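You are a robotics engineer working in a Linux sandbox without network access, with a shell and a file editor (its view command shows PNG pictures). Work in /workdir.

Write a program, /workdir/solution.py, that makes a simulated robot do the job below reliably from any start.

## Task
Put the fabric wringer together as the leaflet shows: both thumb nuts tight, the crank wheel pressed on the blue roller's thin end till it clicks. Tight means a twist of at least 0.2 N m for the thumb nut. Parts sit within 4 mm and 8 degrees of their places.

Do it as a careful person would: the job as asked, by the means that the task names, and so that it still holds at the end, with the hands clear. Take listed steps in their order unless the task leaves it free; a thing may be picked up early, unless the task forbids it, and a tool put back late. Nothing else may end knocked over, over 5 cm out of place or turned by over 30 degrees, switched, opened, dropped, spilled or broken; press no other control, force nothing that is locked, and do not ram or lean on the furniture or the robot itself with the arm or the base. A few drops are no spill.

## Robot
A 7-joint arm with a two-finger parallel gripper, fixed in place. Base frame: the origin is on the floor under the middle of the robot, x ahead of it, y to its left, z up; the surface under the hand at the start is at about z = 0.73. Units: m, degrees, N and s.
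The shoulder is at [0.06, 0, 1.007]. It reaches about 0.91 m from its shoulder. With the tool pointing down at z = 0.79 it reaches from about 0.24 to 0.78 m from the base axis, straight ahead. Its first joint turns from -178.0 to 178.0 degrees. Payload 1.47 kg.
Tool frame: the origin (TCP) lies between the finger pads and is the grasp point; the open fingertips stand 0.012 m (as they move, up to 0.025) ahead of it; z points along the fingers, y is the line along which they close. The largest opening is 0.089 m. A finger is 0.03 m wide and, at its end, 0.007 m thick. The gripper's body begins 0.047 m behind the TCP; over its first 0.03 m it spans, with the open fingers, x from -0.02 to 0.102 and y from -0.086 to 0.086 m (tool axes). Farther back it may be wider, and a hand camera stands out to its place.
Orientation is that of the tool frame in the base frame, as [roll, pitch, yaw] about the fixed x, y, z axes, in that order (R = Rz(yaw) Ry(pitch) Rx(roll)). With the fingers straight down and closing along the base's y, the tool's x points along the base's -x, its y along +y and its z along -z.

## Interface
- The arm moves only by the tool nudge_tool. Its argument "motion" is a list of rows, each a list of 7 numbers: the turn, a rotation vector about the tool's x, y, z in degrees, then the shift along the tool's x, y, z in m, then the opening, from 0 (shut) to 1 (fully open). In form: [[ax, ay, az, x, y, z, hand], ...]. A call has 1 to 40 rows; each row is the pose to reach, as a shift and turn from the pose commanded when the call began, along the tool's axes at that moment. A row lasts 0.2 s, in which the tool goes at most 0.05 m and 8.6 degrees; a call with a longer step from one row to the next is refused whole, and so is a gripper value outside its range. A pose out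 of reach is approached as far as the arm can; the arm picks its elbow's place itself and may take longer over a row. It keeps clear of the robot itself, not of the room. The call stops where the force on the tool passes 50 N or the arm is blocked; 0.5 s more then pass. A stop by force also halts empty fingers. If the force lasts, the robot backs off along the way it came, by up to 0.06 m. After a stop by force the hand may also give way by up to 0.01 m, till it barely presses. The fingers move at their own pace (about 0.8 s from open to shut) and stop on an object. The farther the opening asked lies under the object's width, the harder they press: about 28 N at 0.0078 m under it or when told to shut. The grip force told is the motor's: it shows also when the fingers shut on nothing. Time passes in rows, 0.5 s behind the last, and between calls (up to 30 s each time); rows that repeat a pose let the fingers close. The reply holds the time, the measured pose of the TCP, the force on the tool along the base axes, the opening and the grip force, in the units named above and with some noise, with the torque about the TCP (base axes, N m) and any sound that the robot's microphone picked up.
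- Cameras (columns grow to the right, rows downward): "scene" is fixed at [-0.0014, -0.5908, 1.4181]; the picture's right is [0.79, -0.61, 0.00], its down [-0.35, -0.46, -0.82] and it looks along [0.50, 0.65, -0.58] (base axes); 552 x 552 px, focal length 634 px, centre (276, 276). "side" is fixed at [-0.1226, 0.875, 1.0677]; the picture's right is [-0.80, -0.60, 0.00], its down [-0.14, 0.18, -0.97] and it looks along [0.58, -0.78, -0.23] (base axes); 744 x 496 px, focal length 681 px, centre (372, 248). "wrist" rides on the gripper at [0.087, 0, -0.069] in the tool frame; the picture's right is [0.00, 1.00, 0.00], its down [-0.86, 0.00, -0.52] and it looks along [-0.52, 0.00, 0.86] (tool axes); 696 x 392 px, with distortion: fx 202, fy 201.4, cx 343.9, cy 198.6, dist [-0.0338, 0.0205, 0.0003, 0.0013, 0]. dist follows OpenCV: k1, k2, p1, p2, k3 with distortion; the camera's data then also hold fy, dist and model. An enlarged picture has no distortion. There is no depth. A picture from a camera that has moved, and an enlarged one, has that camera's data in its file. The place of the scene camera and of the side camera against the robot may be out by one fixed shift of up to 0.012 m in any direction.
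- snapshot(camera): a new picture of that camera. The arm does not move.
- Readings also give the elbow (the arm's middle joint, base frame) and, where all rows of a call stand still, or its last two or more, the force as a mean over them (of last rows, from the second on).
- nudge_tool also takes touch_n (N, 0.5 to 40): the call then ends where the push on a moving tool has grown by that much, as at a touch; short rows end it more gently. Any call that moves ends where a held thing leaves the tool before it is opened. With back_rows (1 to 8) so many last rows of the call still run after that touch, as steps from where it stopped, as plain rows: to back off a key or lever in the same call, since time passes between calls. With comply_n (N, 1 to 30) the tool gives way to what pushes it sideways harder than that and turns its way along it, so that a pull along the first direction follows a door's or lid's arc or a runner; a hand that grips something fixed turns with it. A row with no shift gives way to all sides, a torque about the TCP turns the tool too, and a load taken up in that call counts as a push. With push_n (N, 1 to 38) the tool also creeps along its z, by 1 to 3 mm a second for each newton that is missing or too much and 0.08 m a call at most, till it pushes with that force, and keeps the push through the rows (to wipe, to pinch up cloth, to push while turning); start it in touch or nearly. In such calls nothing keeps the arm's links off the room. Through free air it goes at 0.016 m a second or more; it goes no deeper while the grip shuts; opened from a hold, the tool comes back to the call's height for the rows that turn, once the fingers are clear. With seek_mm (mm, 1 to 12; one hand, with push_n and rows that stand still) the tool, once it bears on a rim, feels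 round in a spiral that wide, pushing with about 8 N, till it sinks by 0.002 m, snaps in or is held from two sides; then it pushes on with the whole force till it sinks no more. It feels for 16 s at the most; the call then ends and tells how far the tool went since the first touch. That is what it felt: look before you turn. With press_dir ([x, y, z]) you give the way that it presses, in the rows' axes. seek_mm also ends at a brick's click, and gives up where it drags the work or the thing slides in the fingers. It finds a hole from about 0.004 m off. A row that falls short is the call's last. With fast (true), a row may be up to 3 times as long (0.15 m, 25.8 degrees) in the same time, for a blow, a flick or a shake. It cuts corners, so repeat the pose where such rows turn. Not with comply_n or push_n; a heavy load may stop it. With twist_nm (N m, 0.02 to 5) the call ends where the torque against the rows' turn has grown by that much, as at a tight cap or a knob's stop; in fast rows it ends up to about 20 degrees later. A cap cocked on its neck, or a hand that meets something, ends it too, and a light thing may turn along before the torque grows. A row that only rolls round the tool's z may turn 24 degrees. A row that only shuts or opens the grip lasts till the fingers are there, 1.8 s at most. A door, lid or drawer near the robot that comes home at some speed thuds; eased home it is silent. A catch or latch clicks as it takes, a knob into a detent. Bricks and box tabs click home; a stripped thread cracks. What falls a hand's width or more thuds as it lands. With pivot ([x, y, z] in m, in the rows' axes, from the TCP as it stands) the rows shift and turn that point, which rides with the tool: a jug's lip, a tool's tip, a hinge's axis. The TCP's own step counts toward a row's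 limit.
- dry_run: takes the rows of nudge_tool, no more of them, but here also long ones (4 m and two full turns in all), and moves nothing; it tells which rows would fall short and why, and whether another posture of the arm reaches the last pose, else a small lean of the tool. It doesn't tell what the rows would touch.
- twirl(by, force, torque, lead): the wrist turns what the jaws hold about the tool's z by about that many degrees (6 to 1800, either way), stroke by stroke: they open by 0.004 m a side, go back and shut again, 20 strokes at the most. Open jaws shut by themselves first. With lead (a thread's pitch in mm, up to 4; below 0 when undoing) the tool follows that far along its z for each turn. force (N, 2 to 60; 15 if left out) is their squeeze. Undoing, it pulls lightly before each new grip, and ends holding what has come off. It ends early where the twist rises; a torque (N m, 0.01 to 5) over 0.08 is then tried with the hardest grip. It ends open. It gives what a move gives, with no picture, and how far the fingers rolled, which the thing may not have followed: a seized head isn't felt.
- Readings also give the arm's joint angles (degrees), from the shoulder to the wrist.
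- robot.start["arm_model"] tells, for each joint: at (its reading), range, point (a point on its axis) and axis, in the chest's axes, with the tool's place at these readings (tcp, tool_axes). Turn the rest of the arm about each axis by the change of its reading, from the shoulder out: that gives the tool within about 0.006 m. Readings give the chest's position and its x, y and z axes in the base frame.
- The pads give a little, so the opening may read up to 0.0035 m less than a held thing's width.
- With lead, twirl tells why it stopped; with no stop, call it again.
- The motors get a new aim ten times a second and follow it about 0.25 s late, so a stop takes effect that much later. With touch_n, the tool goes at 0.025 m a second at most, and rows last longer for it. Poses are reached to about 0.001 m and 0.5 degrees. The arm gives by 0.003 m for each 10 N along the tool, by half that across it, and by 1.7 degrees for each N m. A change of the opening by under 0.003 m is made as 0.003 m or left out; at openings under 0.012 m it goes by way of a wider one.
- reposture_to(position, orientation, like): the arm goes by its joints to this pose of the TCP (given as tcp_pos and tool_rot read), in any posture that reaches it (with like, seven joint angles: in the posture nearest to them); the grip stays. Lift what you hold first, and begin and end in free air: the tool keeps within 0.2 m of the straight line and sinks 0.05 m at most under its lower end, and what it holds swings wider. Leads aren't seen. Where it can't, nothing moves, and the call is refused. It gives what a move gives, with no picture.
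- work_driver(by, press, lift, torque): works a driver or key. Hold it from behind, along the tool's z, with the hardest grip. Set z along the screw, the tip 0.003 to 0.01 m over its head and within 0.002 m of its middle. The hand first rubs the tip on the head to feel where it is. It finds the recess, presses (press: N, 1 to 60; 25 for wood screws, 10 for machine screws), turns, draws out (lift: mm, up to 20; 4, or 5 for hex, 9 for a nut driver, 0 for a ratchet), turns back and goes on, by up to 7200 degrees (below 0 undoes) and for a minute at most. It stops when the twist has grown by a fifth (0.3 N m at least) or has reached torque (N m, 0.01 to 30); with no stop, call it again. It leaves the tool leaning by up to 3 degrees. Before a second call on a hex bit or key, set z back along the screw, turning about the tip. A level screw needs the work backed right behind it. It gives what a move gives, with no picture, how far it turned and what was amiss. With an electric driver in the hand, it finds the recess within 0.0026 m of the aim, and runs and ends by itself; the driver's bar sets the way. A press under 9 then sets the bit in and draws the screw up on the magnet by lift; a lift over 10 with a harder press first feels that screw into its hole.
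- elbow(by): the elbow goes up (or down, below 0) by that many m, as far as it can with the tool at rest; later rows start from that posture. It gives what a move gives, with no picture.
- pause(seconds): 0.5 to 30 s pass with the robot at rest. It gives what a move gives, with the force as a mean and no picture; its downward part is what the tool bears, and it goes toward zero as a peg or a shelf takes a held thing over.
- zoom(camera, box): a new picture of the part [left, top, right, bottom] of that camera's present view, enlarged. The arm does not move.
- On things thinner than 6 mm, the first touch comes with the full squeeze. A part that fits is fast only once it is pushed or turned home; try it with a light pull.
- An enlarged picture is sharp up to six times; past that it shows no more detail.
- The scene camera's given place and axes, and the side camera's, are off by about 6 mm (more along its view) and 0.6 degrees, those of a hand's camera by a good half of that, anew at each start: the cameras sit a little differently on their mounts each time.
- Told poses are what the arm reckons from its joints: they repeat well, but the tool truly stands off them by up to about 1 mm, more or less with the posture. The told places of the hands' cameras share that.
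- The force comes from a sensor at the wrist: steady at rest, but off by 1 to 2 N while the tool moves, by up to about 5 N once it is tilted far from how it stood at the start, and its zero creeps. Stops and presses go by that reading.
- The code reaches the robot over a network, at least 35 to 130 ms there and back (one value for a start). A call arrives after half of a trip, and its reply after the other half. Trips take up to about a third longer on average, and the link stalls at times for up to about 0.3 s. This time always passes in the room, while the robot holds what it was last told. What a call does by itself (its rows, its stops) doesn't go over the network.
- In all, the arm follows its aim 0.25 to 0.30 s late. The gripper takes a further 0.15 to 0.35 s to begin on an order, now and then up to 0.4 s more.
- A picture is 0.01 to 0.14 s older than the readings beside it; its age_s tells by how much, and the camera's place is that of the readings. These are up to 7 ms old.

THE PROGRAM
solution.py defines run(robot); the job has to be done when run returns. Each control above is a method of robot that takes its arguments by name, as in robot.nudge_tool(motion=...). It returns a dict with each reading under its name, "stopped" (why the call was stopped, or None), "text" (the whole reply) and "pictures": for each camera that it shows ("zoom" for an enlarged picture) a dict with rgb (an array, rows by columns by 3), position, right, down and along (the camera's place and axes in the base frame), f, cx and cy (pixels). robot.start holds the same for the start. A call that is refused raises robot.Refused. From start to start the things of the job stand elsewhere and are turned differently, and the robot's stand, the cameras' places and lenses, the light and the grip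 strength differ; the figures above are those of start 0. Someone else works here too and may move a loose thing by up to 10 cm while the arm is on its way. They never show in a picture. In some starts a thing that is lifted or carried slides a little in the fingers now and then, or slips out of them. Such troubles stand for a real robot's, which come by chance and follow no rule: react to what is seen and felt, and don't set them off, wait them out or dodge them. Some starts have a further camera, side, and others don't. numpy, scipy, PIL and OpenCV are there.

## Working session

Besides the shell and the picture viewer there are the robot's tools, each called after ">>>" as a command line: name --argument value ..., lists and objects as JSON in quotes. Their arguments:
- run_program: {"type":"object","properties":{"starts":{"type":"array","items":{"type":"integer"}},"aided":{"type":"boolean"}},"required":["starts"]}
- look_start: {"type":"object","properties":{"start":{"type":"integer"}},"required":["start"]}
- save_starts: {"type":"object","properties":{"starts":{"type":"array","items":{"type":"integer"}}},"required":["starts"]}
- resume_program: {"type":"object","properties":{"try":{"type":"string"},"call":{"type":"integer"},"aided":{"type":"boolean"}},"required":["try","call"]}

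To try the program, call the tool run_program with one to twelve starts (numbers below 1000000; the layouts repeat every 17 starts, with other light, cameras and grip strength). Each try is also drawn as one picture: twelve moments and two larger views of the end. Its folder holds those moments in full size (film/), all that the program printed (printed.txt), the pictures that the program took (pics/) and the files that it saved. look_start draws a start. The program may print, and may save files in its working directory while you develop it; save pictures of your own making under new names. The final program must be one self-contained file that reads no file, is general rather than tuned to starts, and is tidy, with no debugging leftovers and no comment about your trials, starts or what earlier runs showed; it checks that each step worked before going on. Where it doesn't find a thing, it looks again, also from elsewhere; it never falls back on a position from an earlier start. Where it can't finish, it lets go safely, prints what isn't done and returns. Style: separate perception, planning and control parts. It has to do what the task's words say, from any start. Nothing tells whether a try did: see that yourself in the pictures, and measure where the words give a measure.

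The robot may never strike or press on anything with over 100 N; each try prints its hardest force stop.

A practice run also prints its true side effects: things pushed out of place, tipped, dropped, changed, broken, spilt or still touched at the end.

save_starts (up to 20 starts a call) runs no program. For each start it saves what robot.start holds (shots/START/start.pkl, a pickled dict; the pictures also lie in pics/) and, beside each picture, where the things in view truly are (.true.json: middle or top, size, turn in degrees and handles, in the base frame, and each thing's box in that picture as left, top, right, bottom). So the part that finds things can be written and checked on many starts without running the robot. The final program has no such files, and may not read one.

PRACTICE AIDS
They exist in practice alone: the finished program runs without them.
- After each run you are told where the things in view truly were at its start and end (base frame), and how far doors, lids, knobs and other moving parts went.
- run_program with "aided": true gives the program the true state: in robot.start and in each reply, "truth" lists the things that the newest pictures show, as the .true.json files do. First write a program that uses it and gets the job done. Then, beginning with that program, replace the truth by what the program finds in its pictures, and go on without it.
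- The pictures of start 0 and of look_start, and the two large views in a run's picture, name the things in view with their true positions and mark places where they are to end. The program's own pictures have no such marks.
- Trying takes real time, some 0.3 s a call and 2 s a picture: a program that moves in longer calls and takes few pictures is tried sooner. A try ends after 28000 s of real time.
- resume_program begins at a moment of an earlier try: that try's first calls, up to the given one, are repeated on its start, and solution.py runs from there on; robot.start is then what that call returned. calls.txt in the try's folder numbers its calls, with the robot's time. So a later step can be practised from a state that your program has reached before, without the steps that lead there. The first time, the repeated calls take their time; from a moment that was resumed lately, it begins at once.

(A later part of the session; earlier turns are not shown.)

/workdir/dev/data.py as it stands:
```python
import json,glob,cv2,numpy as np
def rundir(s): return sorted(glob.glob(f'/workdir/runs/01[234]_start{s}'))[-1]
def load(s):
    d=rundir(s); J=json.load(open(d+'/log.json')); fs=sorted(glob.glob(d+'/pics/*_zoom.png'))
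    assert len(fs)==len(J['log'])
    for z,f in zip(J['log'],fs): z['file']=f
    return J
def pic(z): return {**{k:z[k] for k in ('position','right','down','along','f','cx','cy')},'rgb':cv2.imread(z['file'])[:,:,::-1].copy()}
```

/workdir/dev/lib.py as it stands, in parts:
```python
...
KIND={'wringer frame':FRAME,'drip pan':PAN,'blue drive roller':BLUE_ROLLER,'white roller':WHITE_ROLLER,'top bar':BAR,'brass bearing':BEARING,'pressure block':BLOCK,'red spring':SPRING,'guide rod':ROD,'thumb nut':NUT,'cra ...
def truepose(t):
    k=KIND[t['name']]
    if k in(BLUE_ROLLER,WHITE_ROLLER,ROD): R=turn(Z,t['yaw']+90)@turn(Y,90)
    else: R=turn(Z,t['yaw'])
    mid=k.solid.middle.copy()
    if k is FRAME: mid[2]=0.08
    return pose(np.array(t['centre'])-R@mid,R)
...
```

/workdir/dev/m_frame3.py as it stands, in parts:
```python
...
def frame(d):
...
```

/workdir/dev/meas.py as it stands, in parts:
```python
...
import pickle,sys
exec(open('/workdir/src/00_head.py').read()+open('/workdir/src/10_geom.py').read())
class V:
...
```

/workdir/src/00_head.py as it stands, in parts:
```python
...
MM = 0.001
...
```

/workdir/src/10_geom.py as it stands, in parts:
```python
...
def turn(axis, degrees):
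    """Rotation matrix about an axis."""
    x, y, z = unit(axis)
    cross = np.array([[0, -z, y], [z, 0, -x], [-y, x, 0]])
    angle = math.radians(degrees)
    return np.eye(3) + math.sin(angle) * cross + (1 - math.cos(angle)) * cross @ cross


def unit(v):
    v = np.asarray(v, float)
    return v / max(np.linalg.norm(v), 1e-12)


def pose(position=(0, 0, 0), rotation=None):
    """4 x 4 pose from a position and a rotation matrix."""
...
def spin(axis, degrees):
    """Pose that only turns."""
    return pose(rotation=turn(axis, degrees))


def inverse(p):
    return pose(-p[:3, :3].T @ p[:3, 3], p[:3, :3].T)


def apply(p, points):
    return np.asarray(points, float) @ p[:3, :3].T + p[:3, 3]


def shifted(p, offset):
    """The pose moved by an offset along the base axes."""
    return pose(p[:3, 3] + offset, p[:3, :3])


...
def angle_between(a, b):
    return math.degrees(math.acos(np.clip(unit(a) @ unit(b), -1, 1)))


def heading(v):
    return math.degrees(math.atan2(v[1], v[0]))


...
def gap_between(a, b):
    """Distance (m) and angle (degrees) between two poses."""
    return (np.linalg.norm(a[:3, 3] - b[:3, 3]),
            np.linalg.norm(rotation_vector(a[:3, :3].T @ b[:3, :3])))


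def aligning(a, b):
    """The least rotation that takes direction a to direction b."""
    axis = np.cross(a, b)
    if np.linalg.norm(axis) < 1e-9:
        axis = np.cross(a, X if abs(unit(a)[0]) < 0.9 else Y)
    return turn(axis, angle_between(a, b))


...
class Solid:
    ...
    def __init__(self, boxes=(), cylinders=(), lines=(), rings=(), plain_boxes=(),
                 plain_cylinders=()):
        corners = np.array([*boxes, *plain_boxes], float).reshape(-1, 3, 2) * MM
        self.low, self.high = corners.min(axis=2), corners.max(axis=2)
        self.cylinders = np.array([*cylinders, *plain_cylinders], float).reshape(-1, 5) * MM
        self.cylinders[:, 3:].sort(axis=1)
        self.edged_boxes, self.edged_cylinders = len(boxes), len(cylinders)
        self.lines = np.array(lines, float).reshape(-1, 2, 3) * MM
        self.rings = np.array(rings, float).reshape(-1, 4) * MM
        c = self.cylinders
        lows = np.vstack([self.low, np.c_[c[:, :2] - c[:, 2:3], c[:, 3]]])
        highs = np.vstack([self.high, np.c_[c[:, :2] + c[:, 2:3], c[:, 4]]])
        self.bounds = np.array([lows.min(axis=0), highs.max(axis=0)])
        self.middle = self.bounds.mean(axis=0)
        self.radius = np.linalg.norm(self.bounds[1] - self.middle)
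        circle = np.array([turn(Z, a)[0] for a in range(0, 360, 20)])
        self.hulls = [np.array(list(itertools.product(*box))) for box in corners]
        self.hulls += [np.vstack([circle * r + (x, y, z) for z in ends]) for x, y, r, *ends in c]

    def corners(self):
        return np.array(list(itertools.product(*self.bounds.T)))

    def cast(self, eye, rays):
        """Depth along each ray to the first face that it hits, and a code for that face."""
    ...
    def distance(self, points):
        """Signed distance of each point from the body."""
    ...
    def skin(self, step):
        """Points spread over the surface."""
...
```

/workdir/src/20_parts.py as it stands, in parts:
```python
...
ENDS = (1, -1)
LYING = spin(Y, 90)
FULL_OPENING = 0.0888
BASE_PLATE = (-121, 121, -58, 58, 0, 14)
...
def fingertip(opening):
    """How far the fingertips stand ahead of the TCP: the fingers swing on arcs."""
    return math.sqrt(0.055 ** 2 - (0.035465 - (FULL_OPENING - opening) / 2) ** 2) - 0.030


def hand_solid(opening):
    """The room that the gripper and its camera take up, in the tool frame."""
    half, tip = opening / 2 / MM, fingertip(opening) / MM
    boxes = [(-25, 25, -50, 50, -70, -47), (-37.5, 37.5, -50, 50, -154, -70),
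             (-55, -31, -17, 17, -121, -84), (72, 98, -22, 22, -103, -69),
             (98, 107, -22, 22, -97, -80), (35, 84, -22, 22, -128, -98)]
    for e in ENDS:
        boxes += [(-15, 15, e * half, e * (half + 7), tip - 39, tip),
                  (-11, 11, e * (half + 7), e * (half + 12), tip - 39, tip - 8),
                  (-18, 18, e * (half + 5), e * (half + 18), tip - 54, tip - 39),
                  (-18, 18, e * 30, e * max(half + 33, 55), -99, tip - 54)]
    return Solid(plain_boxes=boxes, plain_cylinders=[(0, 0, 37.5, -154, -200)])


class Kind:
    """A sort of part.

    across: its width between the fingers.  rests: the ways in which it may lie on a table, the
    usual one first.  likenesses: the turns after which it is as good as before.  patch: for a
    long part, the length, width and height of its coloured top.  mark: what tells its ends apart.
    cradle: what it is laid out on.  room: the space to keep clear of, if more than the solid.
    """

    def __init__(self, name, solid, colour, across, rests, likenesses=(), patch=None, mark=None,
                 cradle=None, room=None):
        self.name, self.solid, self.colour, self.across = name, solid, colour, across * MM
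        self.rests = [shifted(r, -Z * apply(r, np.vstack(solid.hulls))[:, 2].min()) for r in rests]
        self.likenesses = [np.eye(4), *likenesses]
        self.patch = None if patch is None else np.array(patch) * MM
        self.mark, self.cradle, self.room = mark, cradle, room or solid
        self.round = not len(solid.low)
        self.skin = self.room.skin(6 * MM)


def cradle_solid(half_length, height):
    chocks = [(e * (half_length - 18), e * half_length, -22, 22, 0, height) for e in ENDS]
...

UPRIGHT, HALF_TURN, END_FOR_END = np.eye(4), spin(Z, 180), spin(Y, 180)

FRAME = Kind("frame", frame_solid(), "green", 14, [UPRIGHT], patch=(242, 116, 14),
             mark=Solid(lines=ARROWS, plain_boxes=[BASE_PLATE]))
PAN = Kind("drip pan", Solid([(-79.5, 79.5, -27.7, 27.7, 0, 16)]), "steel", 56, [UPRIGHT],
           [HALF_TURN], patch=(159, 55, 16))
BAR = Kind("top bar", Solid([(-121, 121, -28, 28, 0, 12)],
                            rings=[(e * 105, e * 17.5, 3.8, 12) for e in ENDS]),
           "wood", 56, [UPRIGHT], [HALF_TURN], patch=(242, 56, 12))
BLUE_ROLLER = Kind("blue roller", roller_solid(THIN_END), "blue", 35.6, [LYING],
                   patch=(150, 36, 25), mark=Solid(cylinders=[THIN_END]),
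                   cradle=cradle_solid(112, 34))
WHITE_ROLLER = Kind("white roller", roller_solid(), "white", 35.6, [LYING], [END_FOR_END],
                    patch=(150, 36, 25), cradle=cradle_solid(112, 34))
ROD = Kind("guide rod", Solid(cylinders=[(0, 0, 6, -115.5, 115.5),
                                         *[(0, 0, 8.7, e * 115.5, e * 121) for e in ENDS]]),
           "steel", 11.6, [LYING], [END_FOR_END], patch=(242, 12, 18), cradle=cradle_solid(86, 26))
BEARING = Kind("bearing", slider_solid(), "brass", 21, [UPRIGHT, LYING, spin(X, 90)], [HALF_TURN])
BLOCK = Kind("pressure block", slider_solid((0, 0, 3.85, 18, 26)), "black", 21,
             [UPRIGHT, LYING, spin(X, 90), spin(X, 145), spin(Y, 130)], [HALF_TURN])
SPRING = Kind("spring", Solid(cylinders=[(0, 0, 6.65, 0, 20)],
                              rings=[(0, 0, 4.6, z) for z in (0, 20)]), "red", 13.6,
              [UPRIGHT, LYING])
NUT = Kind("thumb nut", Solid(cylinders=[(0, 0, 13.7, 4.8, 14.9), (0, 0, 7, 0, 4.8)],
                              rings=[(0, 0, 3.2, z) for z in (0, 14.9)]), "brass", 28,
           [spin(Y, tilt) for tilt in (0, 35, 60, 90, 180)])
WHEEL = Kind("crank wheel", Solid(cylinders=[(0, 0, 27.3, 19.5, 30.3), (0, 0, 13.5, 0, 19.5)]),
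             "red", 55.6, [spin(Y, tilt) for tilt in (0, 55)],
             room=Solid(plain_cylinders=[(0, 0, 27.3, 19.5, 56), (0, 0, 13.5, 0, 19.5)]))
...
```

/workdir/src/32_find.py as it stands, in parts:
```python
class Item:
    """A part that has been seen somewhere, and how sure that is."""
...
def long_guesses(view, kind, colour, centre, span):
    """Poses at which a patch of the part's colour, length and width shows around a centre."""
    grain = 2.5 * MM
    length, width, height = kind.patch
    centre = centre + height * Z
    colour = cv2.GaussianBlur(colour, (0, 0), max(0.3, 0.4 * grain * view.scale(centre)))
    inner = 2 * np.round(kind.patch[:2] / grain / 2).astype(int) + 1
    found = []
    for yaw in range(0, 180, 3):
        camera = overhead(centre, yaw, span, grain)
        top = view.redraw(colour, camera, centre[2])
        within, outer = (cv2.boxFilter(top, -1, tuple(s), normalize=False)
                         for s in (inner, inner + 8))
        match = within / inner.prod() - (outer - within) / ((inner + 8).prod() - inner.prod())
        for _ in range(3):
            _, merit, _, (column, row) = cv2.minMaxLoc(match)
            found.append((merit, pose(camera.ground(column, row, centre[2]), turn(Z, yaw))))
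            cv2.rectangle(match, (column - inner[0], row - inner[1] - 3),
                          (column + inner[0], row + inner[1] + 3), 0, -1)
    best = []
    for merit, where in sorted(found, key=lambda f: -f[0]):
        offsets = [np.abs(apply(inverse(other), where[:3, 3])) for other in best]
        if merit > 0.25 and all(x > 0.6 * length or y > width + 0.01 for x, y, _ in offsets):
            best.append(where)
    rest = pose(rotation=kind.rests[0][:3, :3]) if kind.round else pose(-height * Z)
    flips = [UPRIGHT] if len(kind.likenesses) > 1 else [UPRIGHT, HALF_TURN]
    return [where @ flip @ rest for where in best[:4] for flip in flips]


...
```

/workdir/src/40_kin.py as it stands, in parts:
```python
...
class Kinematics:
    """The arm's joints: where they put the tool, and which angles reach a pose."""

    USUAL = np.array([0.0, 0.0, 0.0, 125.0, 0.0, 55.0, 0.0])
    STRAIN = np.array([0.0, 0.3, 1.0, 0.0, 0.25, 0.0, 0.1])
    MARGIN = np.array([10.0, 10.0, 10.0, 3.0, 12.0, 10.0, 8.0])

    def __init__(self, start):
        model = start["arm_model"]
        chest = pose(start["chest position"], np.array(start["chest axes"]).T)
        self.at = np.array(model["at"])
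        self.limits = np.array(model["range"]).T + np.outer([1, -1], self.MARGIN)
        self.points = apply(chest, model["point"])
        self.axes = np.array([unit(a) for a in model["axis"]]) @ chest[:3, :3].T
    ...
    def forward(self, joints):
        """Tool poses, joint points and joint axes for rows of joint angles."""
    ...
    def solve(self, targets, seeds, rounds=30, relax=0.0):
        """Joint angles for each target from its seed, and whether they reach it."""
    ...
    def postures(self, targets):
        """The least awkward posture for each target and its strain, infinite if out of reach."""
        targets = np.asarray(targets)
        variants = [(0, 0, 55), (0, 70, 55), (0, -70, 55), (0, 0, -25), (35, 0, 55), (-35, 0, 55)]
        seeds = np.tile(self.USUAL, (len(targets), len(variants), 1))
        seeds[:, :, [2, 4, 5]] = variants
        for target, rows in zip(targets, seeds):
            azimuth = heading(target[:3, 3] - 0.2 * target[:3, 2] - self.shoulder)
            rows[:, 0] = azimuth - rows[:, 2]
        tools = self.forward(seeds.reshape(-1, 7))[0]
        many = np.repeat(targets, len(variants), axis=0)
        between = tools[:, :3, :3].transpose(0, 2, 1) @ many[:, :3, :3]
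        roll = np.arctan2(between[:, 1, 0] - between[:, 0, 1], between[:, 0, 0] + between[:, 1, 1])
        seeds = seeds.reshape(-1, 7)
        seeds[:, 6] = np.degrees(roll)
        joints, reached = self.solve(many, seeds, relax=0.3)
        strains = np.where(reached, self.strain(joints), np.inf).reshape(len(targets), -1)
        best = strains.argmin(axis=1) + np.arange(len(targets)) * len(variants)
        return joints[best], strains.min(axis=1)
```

```bash
cd /workdir && python - <<'EOF'
s=open('src/20_parts.py').read()
s=s.replace('''        self.likenesses = [np.eye(4), *likenesses]
''','''        self.round = not len(solid.low)
        self.reversible = bool(likenesses)
        self.likenesses = [like @ spin(Z, roll) for like in (UPRIGHT, *likenesses)
                           for roll in range(0, 360, 10 if self.round else 360)]
''').replace('''        self.round = not len(solid.low)
        self.skin''','''        self.skin''')
s=s.replace('''LYING = spin(Y, 90)
''','''UPRIGHT, LYING, HALF_TURN, END_FOR_END = np.eye(4), spin(Y, 90), spin(Z, 180), spin(X, 180)
''').replace('''UPRIGHT, HALF_TURN, END_FOR_END = np.eye(4), spin(Z, 180), spin(Y, 180)

''','').replace('''              [UPRIGHT, LYING])''','''              [UPRIGHT, LYING], [shifted(END_FOR_END, 20 * MM * Z)])''')
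s=s.replace('''def hand_solid(opening):
    """The room that the gripper and its camera take up, in the tool frame."""
''','''@functools.lru_cache
def hand_solid(opening):
    """The room that the gripper and its camera take up, in the tool frame."""
''')
s=s.replace('''class Kind:''','''@functools.lru_cache
def hand_skin(opening):
    return hand_solid(opening).skin(6 * MM)


class Kind:''')
open('src/20_parts.py','w').write(s)
s=open('src/32_find.py').read()
s=s.replace("if len(kind.likenesses) > 1 else","if kind.reversible else")
open('src/32_find.py','w').write(s)
EOF
cat > src/42_plan.py <<'EOF'


class Bench:
    """What is known to be on the table."""

    def __init__(self, frame):
        self.frame = frame
        self.height = frame[2, 3]
        self.fitted, self.loose, self.cradles, self.spots = [], [], [], []
        self.outward = unit(frame[:3, 3] * (1, 1, 0))

    def note_layout(self):
        """Learns from the parts as laid out which way the mat runs and where it surely is."""
        long_parts = [i for i in self.loose if i.kind.patch is not None]
        points = np.array([self.frame[:3, 3], *(i.middle for i in long_parts)])[:, :2]
        if len(points) > 3:
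            across = np.append(np.linalg.eigh(np.cov(points.T))[1][:, 0], 0)
            self.outward = across * np.sign(across @ self.outward)
        for item in long_parts:
            if item.kind.cradle:
                where = pose(item.middle, turn(Z, heading(item.pose[:3, 2])))
                self.cradles.append((item.kind.cradle, self.on_mat(where)))
        places = np.array([self.frame[:3, 3], *(i.middle for i in self.loose)])
        places += 0.2 * (places.mean(axis=0) - places)
        self.spots = [self.on_mat(pose(a + s * (b - a))) for s in (0, 0.25, 0.5)
                      for a, b in itertools.permutations(places, 2)]

    def on_mat(self, where):
        return shifted(where, (self.height - where[2, 3]) * Z)

    def wringer(self):
        return [(FRAME.solid, self.frame), *((k.room, self.frame @ at) for k, at in self.fitted)]

    def bodies(self, without=None):
        return [*self.wringer(), *self.cradles,
                *((i.kind.room, i.pose) for i in self.loose if i is not without)]

    def floor(self, points, item=None):
        """Height of the surface under each point.  Beside the mat it's known only at an item."""
        heights = np.full(len(points), self.height)
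        if item is not None:
            outline = apply(item.pose, item.kind.skin)
            lowest = outline[:, 2].min()
            if lowest < self.height - 4 * MM:
                brink = (outline[outline[:, 2] < lowest + 1.5 * MM] @ self.outward).max()
                heights[points @ self.outward < brink - MM] = lowest
        return heights

    def gap(self, points, without=None, enough=0.03):
        """How far the points stay from all things on the table, up to a distance that is enough."""
        low, high = points.min(axis=0) - enough, points.max(axis=0) + enough
        for solid, where in self.bodies(without):
            corners = apply(where, solid.corners)
            if (corners.max(axis=0) > low).all() and (corners.min(axis=0) < high).all():
                local = apply(inverse(where), points)
                near = ((local > solid.bounds[0] - enough) & (local < solid.bounds[1] + enough)).all(1)
                if near.any():
                    enough = min(enough, solid.distance(local[near]).min())
                    if enough <= 0:
                        break
        return enough

    def free_spots(self, item, count):
        """Roomy places on the mat, not far from an item."""
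        def merit(spot):
            room = self.gap(spot[None, :3, 3] + 0.02 * Z, item, 0.07)
            from_frame = FRAME.solid.distance(apply(inverse(self.frame), [spot[:3, 3]]))[0]
            return room + 0.3 * min(from_frame, 0.14) - 0.05 * np.linalg.norm(spot[:3, 3] - item.middle)

        chosen = []
        for spot in sorted(self.spots, key=merit, reverse=True):
            if len(chosen) < count and all(gap_between(spot, s)[0] > 0.05 for s in chosen):
                chosen.append(spot)
        return chosen


class Grip:
    """A way to hold a part, as the tool's pose in the part's frame.

    The fingers close along `closing` and point along `down`, leaning by `tilt` degrees about the
    closing line.  The point `centre` of the part lies `depth` behind their tips and `side` toward
    the hand camera.  Lengths in millimetres.
    """

    def __init__(self, width, centre, closing, down, depth, side=0, tilt=0, cost=0.0):
        along = turn(closing, tilt) @ down
        axes = np.array([np.cross(closing, along), closing, along]).T
        self.pose = pose(np.array(centre) * MM - axes @ (side * MM, 0, fingertip(width) - depth * MM), axes)
        self.width, self.cost = width, cost


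def fitting_grips(kind):
    """The grips with which a part can go into the wringer."""
    def both_ways(centre, closing, down, choices):
        return [Grip(kind.across, centre, e * closing, down, *choice) for e in ENDS for choice in choices]

    if kind is PAN:
        return both_ways((0, 0, 16), Y, -Z, [(10.5, 18)])
    if kind is BAR:
        return both_ways((0, 0, 12), Y, -Z, [(10, 0)])
    if kind in (BLUE_ROLLER, WHITE_ROLLER):
        return both_ways((0, 0, 0), Y, X, [(9, 18), (5, 18, 0, 0.3)])
    if kind is ROD:
        return both_ways((0, 0, 0), Y, X, [(7, 0), (4, 0, 0, 0.3)])
    if kind is SPRING:
        return both_ways((0, 0, 20), X, -Z, [(5, side, 0, abs(side) / 20) for side in (0, -8, 8)])
    if kind is NUT:
        return both_ways((0, 0, 15), Y, -Z, [(12, 0)])[:1]
    if kind is WHEEL:
        return both_ways((0, 0, 25), Y, -Z, [(11.6, 0, tilt, abs(abs(tilt) - 45) / 50)
                                             for tilt in (-55, -45, -35, 35, 45)])[:5]
    return both_ways((0, 0, 9), X, -Z, [(6.5, side, 0, abs(side) / 20) for side in (0, -7, 7)]
                     + [(3, 0, tilt, 0.5) for tilt in (-15, 15)])


def shifting_grips(item):
    """All sound grips on a small part as it lies, to move it elsewhere or to stand it up."""
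    kind, down = item.kind, item.pose[:3, :3].T @ -Z
    if not kind.round:
        jaws = [(w, e * axis) for w, axis in ((kind.across, X), (0.030, Y)) for e in ENDS
                if abs(axis @ down) < 0.2]
        centres = [(0, 0, 9)]
    else:
        level = unit(np.cross(Z, down)) if abs(down[2]) < 0.97 else X
        jaws = [(kind.across, turn(Z, a) @ level)
                for a in range(0, 360, 180 if abs(down[2]) < 0.97 else 30)]
        centres = [(0, 0, z) for z in {SPRING: (4, 10, 16), NUT: (10,), WHEEL: (25,)}[kind]]
    return [Grip(width, centre, closing, unit(down - closing * (closing @ down)), depth, side, tilt,
                 (abs(tilt) / 60) ** 2 / 2 + abs(side) / 30 + 1.5 / depth)
            for (width, closing), centre in itertools.product(jaws, centres)
            for tilt in (0, -15, 15, -30, 30, -45, 45, -58, 58)
            for depth in (3, 5, 8) for side in (0, -6, 6, -11, 11)]


class Plan:
    """How a part gets from where it lies to a goal: pick and put are poses of the tool."""

    def __init__(self, cost, grip, pick, opening, goal, drop):
        self.cost, self.grip, self.pick, self.opening = cost, grip, pick, opening
        self.goal, self.drop = goal, drop


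class Planner:
    """Chooses grips, postures and paths that keep the hand clear of everything."""

    MARGIN = 0.018

    def __init__(self, kinematics, bench):
        self.kinematics, self.bench = kinematics, bench

    def efforts(self, tools, lift=0.06):
        """The strain of each tool pose, infinite unless the arm can also rise from it."""
        tools = np.array(tools).reshape(-1, 4, 4)
        efforts = np.full(len(tools), np.inf)
        sane = tools[:, 2, 2] < -0.25
        if sane.any():
            both = np.concatenate([tools[sane], [shifted(t, lift * Z) for t in tools[sane]]])
            efforts[sane] = self.kinematics.postures(both)[1].reshape(2, -1).max(axis=0)
        return efforts

    def off_floor(self, tool, width, item=None):
        points = apply(tool, hand_skin(width))
        height = points[:, 2] - self.bench.floor(points, item)
        return height.min() > 1.2 * MM and height[hand_skin(width)[:, 2] < -0.04].min() > 5 * MM

    def crowding(self, tool, opening, without, least):
        """A cost for how near the hand comes to other things, at a pose and just above it."""
        points = apply(tool, hand_skin(opening))
        gap = min(self.bench.gap(points + rise * Z, without, 0.012) for rise in (0, 0.02, 0.05))
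        return np.inf if gap < least else (1 - gap / 0.012) ** 2

    def best_pick(self, item, grip, likenesses):
        """Cost, tool pose and opening of the easiest way to take an item with a grip."""
        tools = [item.pose @ like @ grip.pose for like in likenesses]
        tools = [t for t in tools if t[2, 2] < -0.45 and self.off_floor(t, grip.width, item)]
        efforts = self.efforts(tools)
        if item.kind.patch is not None:
            efforts += [8 * (1 + t[2, 2]) for t in tools]
        best = (np.inf, None, None)
        for index in np.argsort(efforts):
            for spare, narrowness in ((0.016, 0), (0.007, 0.4)):
                if efforts[index] + narrowness < best[0]:
                    opening = grip.width + spare
                    cost = efforts[index] + narrowness + self.crowding(tools[index], opening, item, 2 * MM)
                    if cost < best[0]:
                        best = (cost, tools[index], opening)
        return best

    def best_put(self, item, grip, goals, drops):
        """Cost, goal and height of release of the easiest way to bring a gripped item there."""
        opening = grip.width + RELEASE
        options = []
        for goal in goals:
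            for drop in drops:
                tool = shifted(goal @ grip.pose, drop * Z)
                if tool[2, 2] < -0.25 and self.off_floor(tool, grip.width):
                    crowding = self.crowding(tool, opening, item, 0.0 if item.kind is SPRING else 2 * MM)
                    if np.isfinite(crowding):
                        options.append((0.5 * crowding + (drop - drops[0]) / 0.02, goal, drop, tool))
                        break
        if not options:
            return np.inf, None, None
        costs = self.efforts([o[3] for o in options]) + [o[0] for o in options]
        return costs.min(), *options[costs.argmin()][1:3]

    def plan(self, item, grips, goals, drops, likenesses, patience=12):
        """The cheapest way to bring an item to one of the goals, or None."""
        best = None
        for grip in sorted(grips, key=lambda g: g.cost):
            if patience == 0:
                break
            if not self.off_floor(shifted(goals[0] @ grip.pose, drops[-1] * Z), grip.width):
                continue
            taking, pick, opening = self.best_pick(item, grip, likenesses)
            if np.isfinite(taking):
                putting, goal, drop = self.best_put(item, grip, goals, drops)
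                if np.isfinite(putting):
                    patience -= 1
                    if best is None or grip.cost + taking + putting < best.cost:
                        best = Plan(grip.cost + taking + putting, grip, pick, opening, goal, drop)
        return best

    def plan_fitting(self, item, step):
        """The way from where an item lies straight into the wringer, if there is one."""
        kind = item.kind
        likenesses = [like for like in kind.likenesses
                      if kind.patch is not None or (item.pose @ like)[2, 2] > 0.95]
        return self.plan(item, fitting_grips(kind), [self.bench.frame @ s for s in step.seats],
                         step.drops, likenesses)

    def plan_shifting(self, item):
        """The way to a roomy spot: upright if possible, else lying so that it can be stood up."""
        kind, grips = item.kind, shifting_grips(item)
        spots = self.bench.free_spots(item, 2)
        down = item.pose[:3, :3].T @ -Z
        side = unit(down * (1, 1, 0)) if abs(down[2]) < 0.9 else Y
        if not kind.round:
            side = np.round(side)
        rests = [like for like in (UPRIGHT, END_FOR_END)[:1 + (kind in (SPRING, BEARING))]]
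        rests.append(pose(rotation=aligning(side, -Z)))
        for rest in rests:
            rest = shifted(rest, -apply(rest, kind.solid.middle) * (1, 1, 0)
                           - Z * apply(rest, kind.skin)[:, 2].min())
            lying = abs(rest[2, 2]) < 0.5
            goals = [spot @ spin(Z, heading(spot[:3, 3]) - heading(rest[:3, 2]) * lying + yaw) @ rest
                     for spot in spots for yaw in ((90, 270) if lying else range(0, 360, 45))]
            plan = self.plan(item, grips, goals, (0.0, 1.5 * MM), [UPRIGHT])
            if plan:
                return plan
        return None

    def cleared(self, tool, cloud, margin):
        """The pose, raised till a cloud of points that rides with the tool is clear of all."""
        while True:
            points = apply(tool, cloud)
            lack = margin - min(self.bench.gap(points, None, margin), points[:, 2].min() - self.bench.height)
            if lack < 0.1 * MM:
                return tool
            tool = shifted(tool, max(lack, 5 * MM) * Z)

    def path(self, start, joints, end, end_joints, cloud):
        """Waypoints that rise over whatever lies between two poses, and turn as the joints do."""
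        turned = np.abs(end_joints - joints)[4:].max()
        count = math.ceil(max(1, gap_between(start, end)[0] / 0.025, turned / 12))
        shares = np.linspace(0, 1, count + 1)
        guides = self.kinematics.forward(joints + np.outer(shares, end_joints - joints))[0]
        poses = [pose(start[:3, 3] + s * (end[:3, 3] - start[:3, 3]), guide[:3, :3])
                 for s, guide in zip(shares, guides)]
        poses[0], poses[-1] = start, end
        heights = np.array([self.cleared(p, cloud, self.MARGIN)[2, 3] for p in poses])
        heights = np.minimum(np.maximum.accumulate(heights), np.maximum.accumulate(heights[::-1])[::-1])
        heights = ndimage.maximum_filter1d(heights, 3, mode="nearest")
        return [shifted(p, (h - p[2, 3]) * Z) for p, h in zip(poses, heights)] + [end]


class Step:
    """One line of the leaflet: a part and its place in the frame (millimetres).

    turns: the ways round in which it may go there.  entry: how far from its place it first
    meets the frame.  drops: how far above its place it may be let go, the best first.
    """

    def __init__(self, kind, place, entry, turns=(UPRIGHT,), drops=(0,)):
        self.kind, self.entry, self.drops = kind, entry * MM, np.array(drops) * MM
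        self.seats = [pose(np.array(place) * MM) @ t for t in turns]


RELEASE = 6 * MM
ANY_WAY = [spin(Z, yaw) for yaw in range(0, 360, 30)]
LEAFLET = [
    Step(PAN, (0, 0, 14), 4.6),
    *(Step(BEARING, (e * 105, 0, 27.3), 106.7, drops=range(50, 80, 2)) for e in ENDS),
    Step(BLUE_ROLLER, (0, 0, 52.3), 88.7, [LYING]),
    Step(WHITE_ROLLER, (0, 0, 88.3), 52.7, [LYING]),
    *(Step(BLOCK, (e * 105, 0, 95.3), 38.7, drops=(0, 4, 8)) for e in ENDS),
    *(Step(SPRING, (e * 105, 0, 113.3), 20.7, drops=(6.2,)) for e in ENDS),
    Step(BAR, (0, 0, 134), 26),
    *(Step(NUT, (e * 105, e * 17.5, 146), 14, ANY_WAY) for e in ENDS),
    *(Step(ROD, (0, e * 45.5, 70.5), 11, [spin(X, -e * lean) @ LYING for lean in range(15, 45, 5)],
           range(0, 32, 2)) for e in ENDS),
    Step(WHEEL, (120.5, 0, 52.3), 18, [LYING @ way for way in ANY_WAY]),
]
EOF
python - <<'EOF'
s=open('/workdir/src/10_geom.py').read()
s=s.replace('''    def corners(self):
        return np.array(list(itertools.product(*self.bounds.T)))

''','').replace("        circle = np.array([turn","        self.corners = np.array(list(itertools.product(*self.bounds.T)))\n        circle = np.array([turn")
open('/workdir/src/10_geom.py','w').write(s)
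s=open('/workdir/src/40_kin.py').read()
s=s.replace('''        joints, reached = self.solve(many, seeds, relax=0.3)
''','''        joints, reached = self.solve(many, seeds, relax=0.3)
        wrists = self.forward(joints)[1][:, 4] - self.shoulder
        reached &= np.hypot(wrists[:, 0], wrists[:, 1]) > self.NEAREST
''').replace('''    MARGIN = np.array([10.0''','''    NEAREST = 0.2
    MARGIN = np.array([10.0''')
open('/workdir/src/40_kin.py','w').write(s)
EOF
cat > dev/p1.py <<'EOF'
exec(open('/workdir/dev/lib.py').read())
PP=pickle.load(open('/workdir/dev/poses.pkl','rb')); Ms=pickle.load(open('/workdir/dev/mounts.pkl','rb'))
def tilt(T): return angle_between(T[:3,2],-Z)
def world(s):
    J=load(s); st=pickle.load(open(f'/workdir/shots/{s}/start.pkl','rb')); B=Bench(truepose(J['truth'][0])); M=np.array(J['M'])
    for t in J['truth'][1:]:
        k=KIND[t['name']]; p=truepose(t)
        if k.patch is None and t['tilt']:
            R=M[:3,:3]@turn(Y,-t['tilt']); p=pose(np.array(t['centre'])-R@k.solid.middle,R); p[2,3]+=0.73-apply(p,k.skin)[:,2].min()
        B.loose.append(Item(k,p))
    B.note_layout(); return B,Planner(Kinematics(st),B)
if __name__=='__main__':
  for s in map(int,sys.argv[1:]):
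    B,P=world(s); out=[]; t0=time.time()
    for step in LEAFLET:
        k=step.kind; txt=k.name.split()[-1][:3]
        items=[i for i in B.loose if i.kind is k]
        for rnd in range(4):
            plans=[(P.plan_fitting(i,step),i) for i in items]; good=[p for p in plans if p[0]]
            if good: break
            i=items[0]; sp=P.plan_shifting(i) if k.patch is None else None
            if not sp: break
            txt+=f'<shift {sp.cost:.1f} t{tilt(sp.pick):.0f}>{tilt(sp.goal@sp.grip.pose):.0f}>'; i.pose=sp.goal
        if not good: out.append(txt+' NONE'); B.loose.remove(items[0]); B.fitted.append((k,step.seats[0])); continue
        p,i=min(good,key=lambda p:p[0].cost); a,b=tilt(p.pick),tilt(p.goal@p.grip.pose)
        out.append(f'{txt}{p.cost:.1f}'+(f'(t{a:.0f}>{b:.0f})' if a+b>1 else '')+(f'd{p.drop*1e3:.0f}' if k in(ROD,) or(k is BLOCK and p.drop) else '')+('n' if p.opening-p.grip.width<.01 else ''))
        B.loose.remove(i); B.fitted.append((k,step.seats[0]))
    print(s,f'{time.time()-t0:.0f}s',*out,flush=True)
EOF
export OMP_NUM_THREADS=1; (python dev/p1.py 0 1 2 3 4 5 6 7 8 & python dev/p1.py 9 10 11 12 13 14 15 16; wait) | sort -n
```

```text
0 17s pan0.7 bea1.5(t15>15) bea1.6(t15>15)n rol0.4 rol0.5 blo0.7d4 blo1.8d4 spr1.6 spr<shift 0.3 t15>15>0.4 bar0.3 nut0.3 nut1.0 rod1.3(t0>40)d0 rod2.5(t0>20)d26 whe0.7(t45>52)
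1 15s pan0.9 bea0.9 bea1.0(t15>15) rol0.7 rol1.1(t10>0) blo0.6d4 blo1.3(t15>15)d4 spr0.5 spr0.5 bar0.5 nut0.4 nut0.4 rod NONE rod2.8(t0>20)d26 whe1.3(t45>45)
2 13s pan0.7 bea1.0(t15>15) bea1.9(t15>15) rol0.4 rol0.6 blo0.8d4 blo1.5(t15>15)d4 spr0.5 spr0.7 bar0.2 nut0.3 nut0.5 rod1.3(t0>40)d0 rod1.8(t10>40)d0 whe1.5(t45>69)
3 19s pan0.9 bea0.9 bea0.9 rol0.7 rol1.1(t10>0) blo0.6d4 blo0.8d4 spr0.4 spr0.4 bar0.5 nut0.4 nut<shift 0.9 t15>15>0.4 rod NONE rod2.8(t0>20)d26 whe1.3(t45>45)
4 13s pan1.0 bea0.9 bea1.4 rol0.7 rol1.1(t10>0) blo1.1d4 blo1.5d4n spr0.4 spr0.4 bar0.5 nut0.4 nut0.4 rod NONE rod3.2(t10>20)d26 whe1.4(t45>45)
5 25s pan0.7 bea0.8 bea0.7(t15>15) rol0.4 rol0.4 blo0.9(t15>15)d4 blo1.2(t15>15)d4 spr0.3 spr<shift 0.3 t15>15>0.3 bar0.3 nut0.3 nut<shift 0.6 t15>15><shift 0.4 t15>15><shift 0.4 t15>15><shift 0.4 t15>15> NONE rod1.2(t0>40)d0 rod2.6(t0>20)d26 whe1.0(t45>52)
6 12s pan0.8 bea1.2 bea0.8(t15>15) rol0.6 rol0.5 blo0.6d4 blo0.8d4 spr0.3 spr0.3 bar0.3 nut0.3 nut0.3 rod1.9(t0>35)d6 rod2.4(t0>40)d0 whe1.6(t45>45)
7 26s pan0.7 bea1.3(t15>15) bea1.2(t15>15) rol0.4 rol0.5 blo0.9(t15>15)d4 blo1.3d4 spr0.3 spr<shift 1.1 t0>0><shift 1.0 t0>0><shift 1.0 t0>0><shift 1.0 t0>0> NONE bar0.3 nut0.4 nut<shift 0.6 t15>15><shift 0.4 t15>15><shift 0.4 t15>15><shift 0.4 t15>15> NONE rod1.3(t0>40)d0 rod2.6(t0>20)d26 whe0.9(t45>52)
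8 12s pan1.0 bea0.9(t15>15) bea1.1(t15>15) rol0.7 rol1.1(t10>0) blo0.6d4 blo0.7d4 spr0.4 spr0.4 bar0.5 nut0.4 nut0.4 rod NONE rod2.8(t0>20)d26 whe1.3(t45>45)
9 13s pan0.8 bea0.8 bea0.9(t15>15) rol0.5 rol0.6 blo0.7d4 blo1.8(t15>15)d4 spr0.3 spr0.4 bar0.4 nut0.3 nut0.3 rod2.6(t0>30)d24 rod2.7(t0>40)d0 whe1.1(t45>52)
10 14s pan1.0 bea1.1 bea1.8(t15>15) rol0.7 rol1.1(t10>0) blo0.7d4 blo1.0d4 spr0.4 spr0.5 bar0.5 nut0.4 nut0.5 rod NONE rod3.2(t10>20)d26 whe1.4(t45>45)
11 19s pan0.9 bea1.0(t15>15) bea<shift 0.7 t0>0>1.0(t15>15) rol0.6 rol0.8 blo0.6d4 blo2.2(t15>15)d4n spr0.3 spr0.7 bar0.5 nut0.3 nut0.3 rod NONE rod2.8(t0>20)d26 whe1.3(t45>45)
12 19s pan0.6 bea1.0(t15>15) bea0.9(t15>15) rol0.7 rol0.4 blo1.0d4 blo0.8d4 spr0.7 spr0.6 bar0.2 nut0.4 nut0.3 rod1.2(t0>40)d0 rod1.3(t0>40)d0 whe<shift 0.3 t0>0><shift 0.3 t0>0><shift 0.3 t0>0><shift 0.3 t0>0> NONE
13 14s pan0.9 bea0.9 bea0.9(t15>15) rol0.6 rol0.7 blo0.6d4 blo0.6d4 spr0.3 spr0.4 bar0.4 nut0.3 nut1.7 rod2.9(t0>20)d26 rod2.7(t0>20)d26 whe1.3(t45>45)
14 19s pan1.0 bea0.9(t15>15) bea1.3(t15>15) rol0.7 rol1.1(t10>0) blo0.6d4 blo1.6(t15>15)d4 spr0.4 spr1.3 bar0.6 nut0.4 nut<shift 0.7 t0>0><shift 0.6 t15>15><shift 0.6 t15>15><shift 0.6 t15>15> NONE rod NONE rod3.2(t10>20)d26 whe1.4(t45>45)
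15 13s pan0.9 bea0.9 bea1.9n rol0.8 rol1.8(t20>0) blo0.6d4 blo1.5d4 spr0.4 spr0.4 bar0.5 nut0.4 nut1.0 rod NONE rod2.7(t0>20)d26 whe1.2(t45>45)
16 23s pan0.8 bea0.9 bea0.8(t15>15) rol0.5 rol0.5 blo0.6d4 blo0.7d4 spr0.3 spr0.3 bar0.4 nut<shift 1.1 t15>15>0.3 nut<shift 3.6 t0>57>0.3 rod2.7(t0>25)d24 rod2.7(t0>20)d26 whe1.3(t45>45)
```

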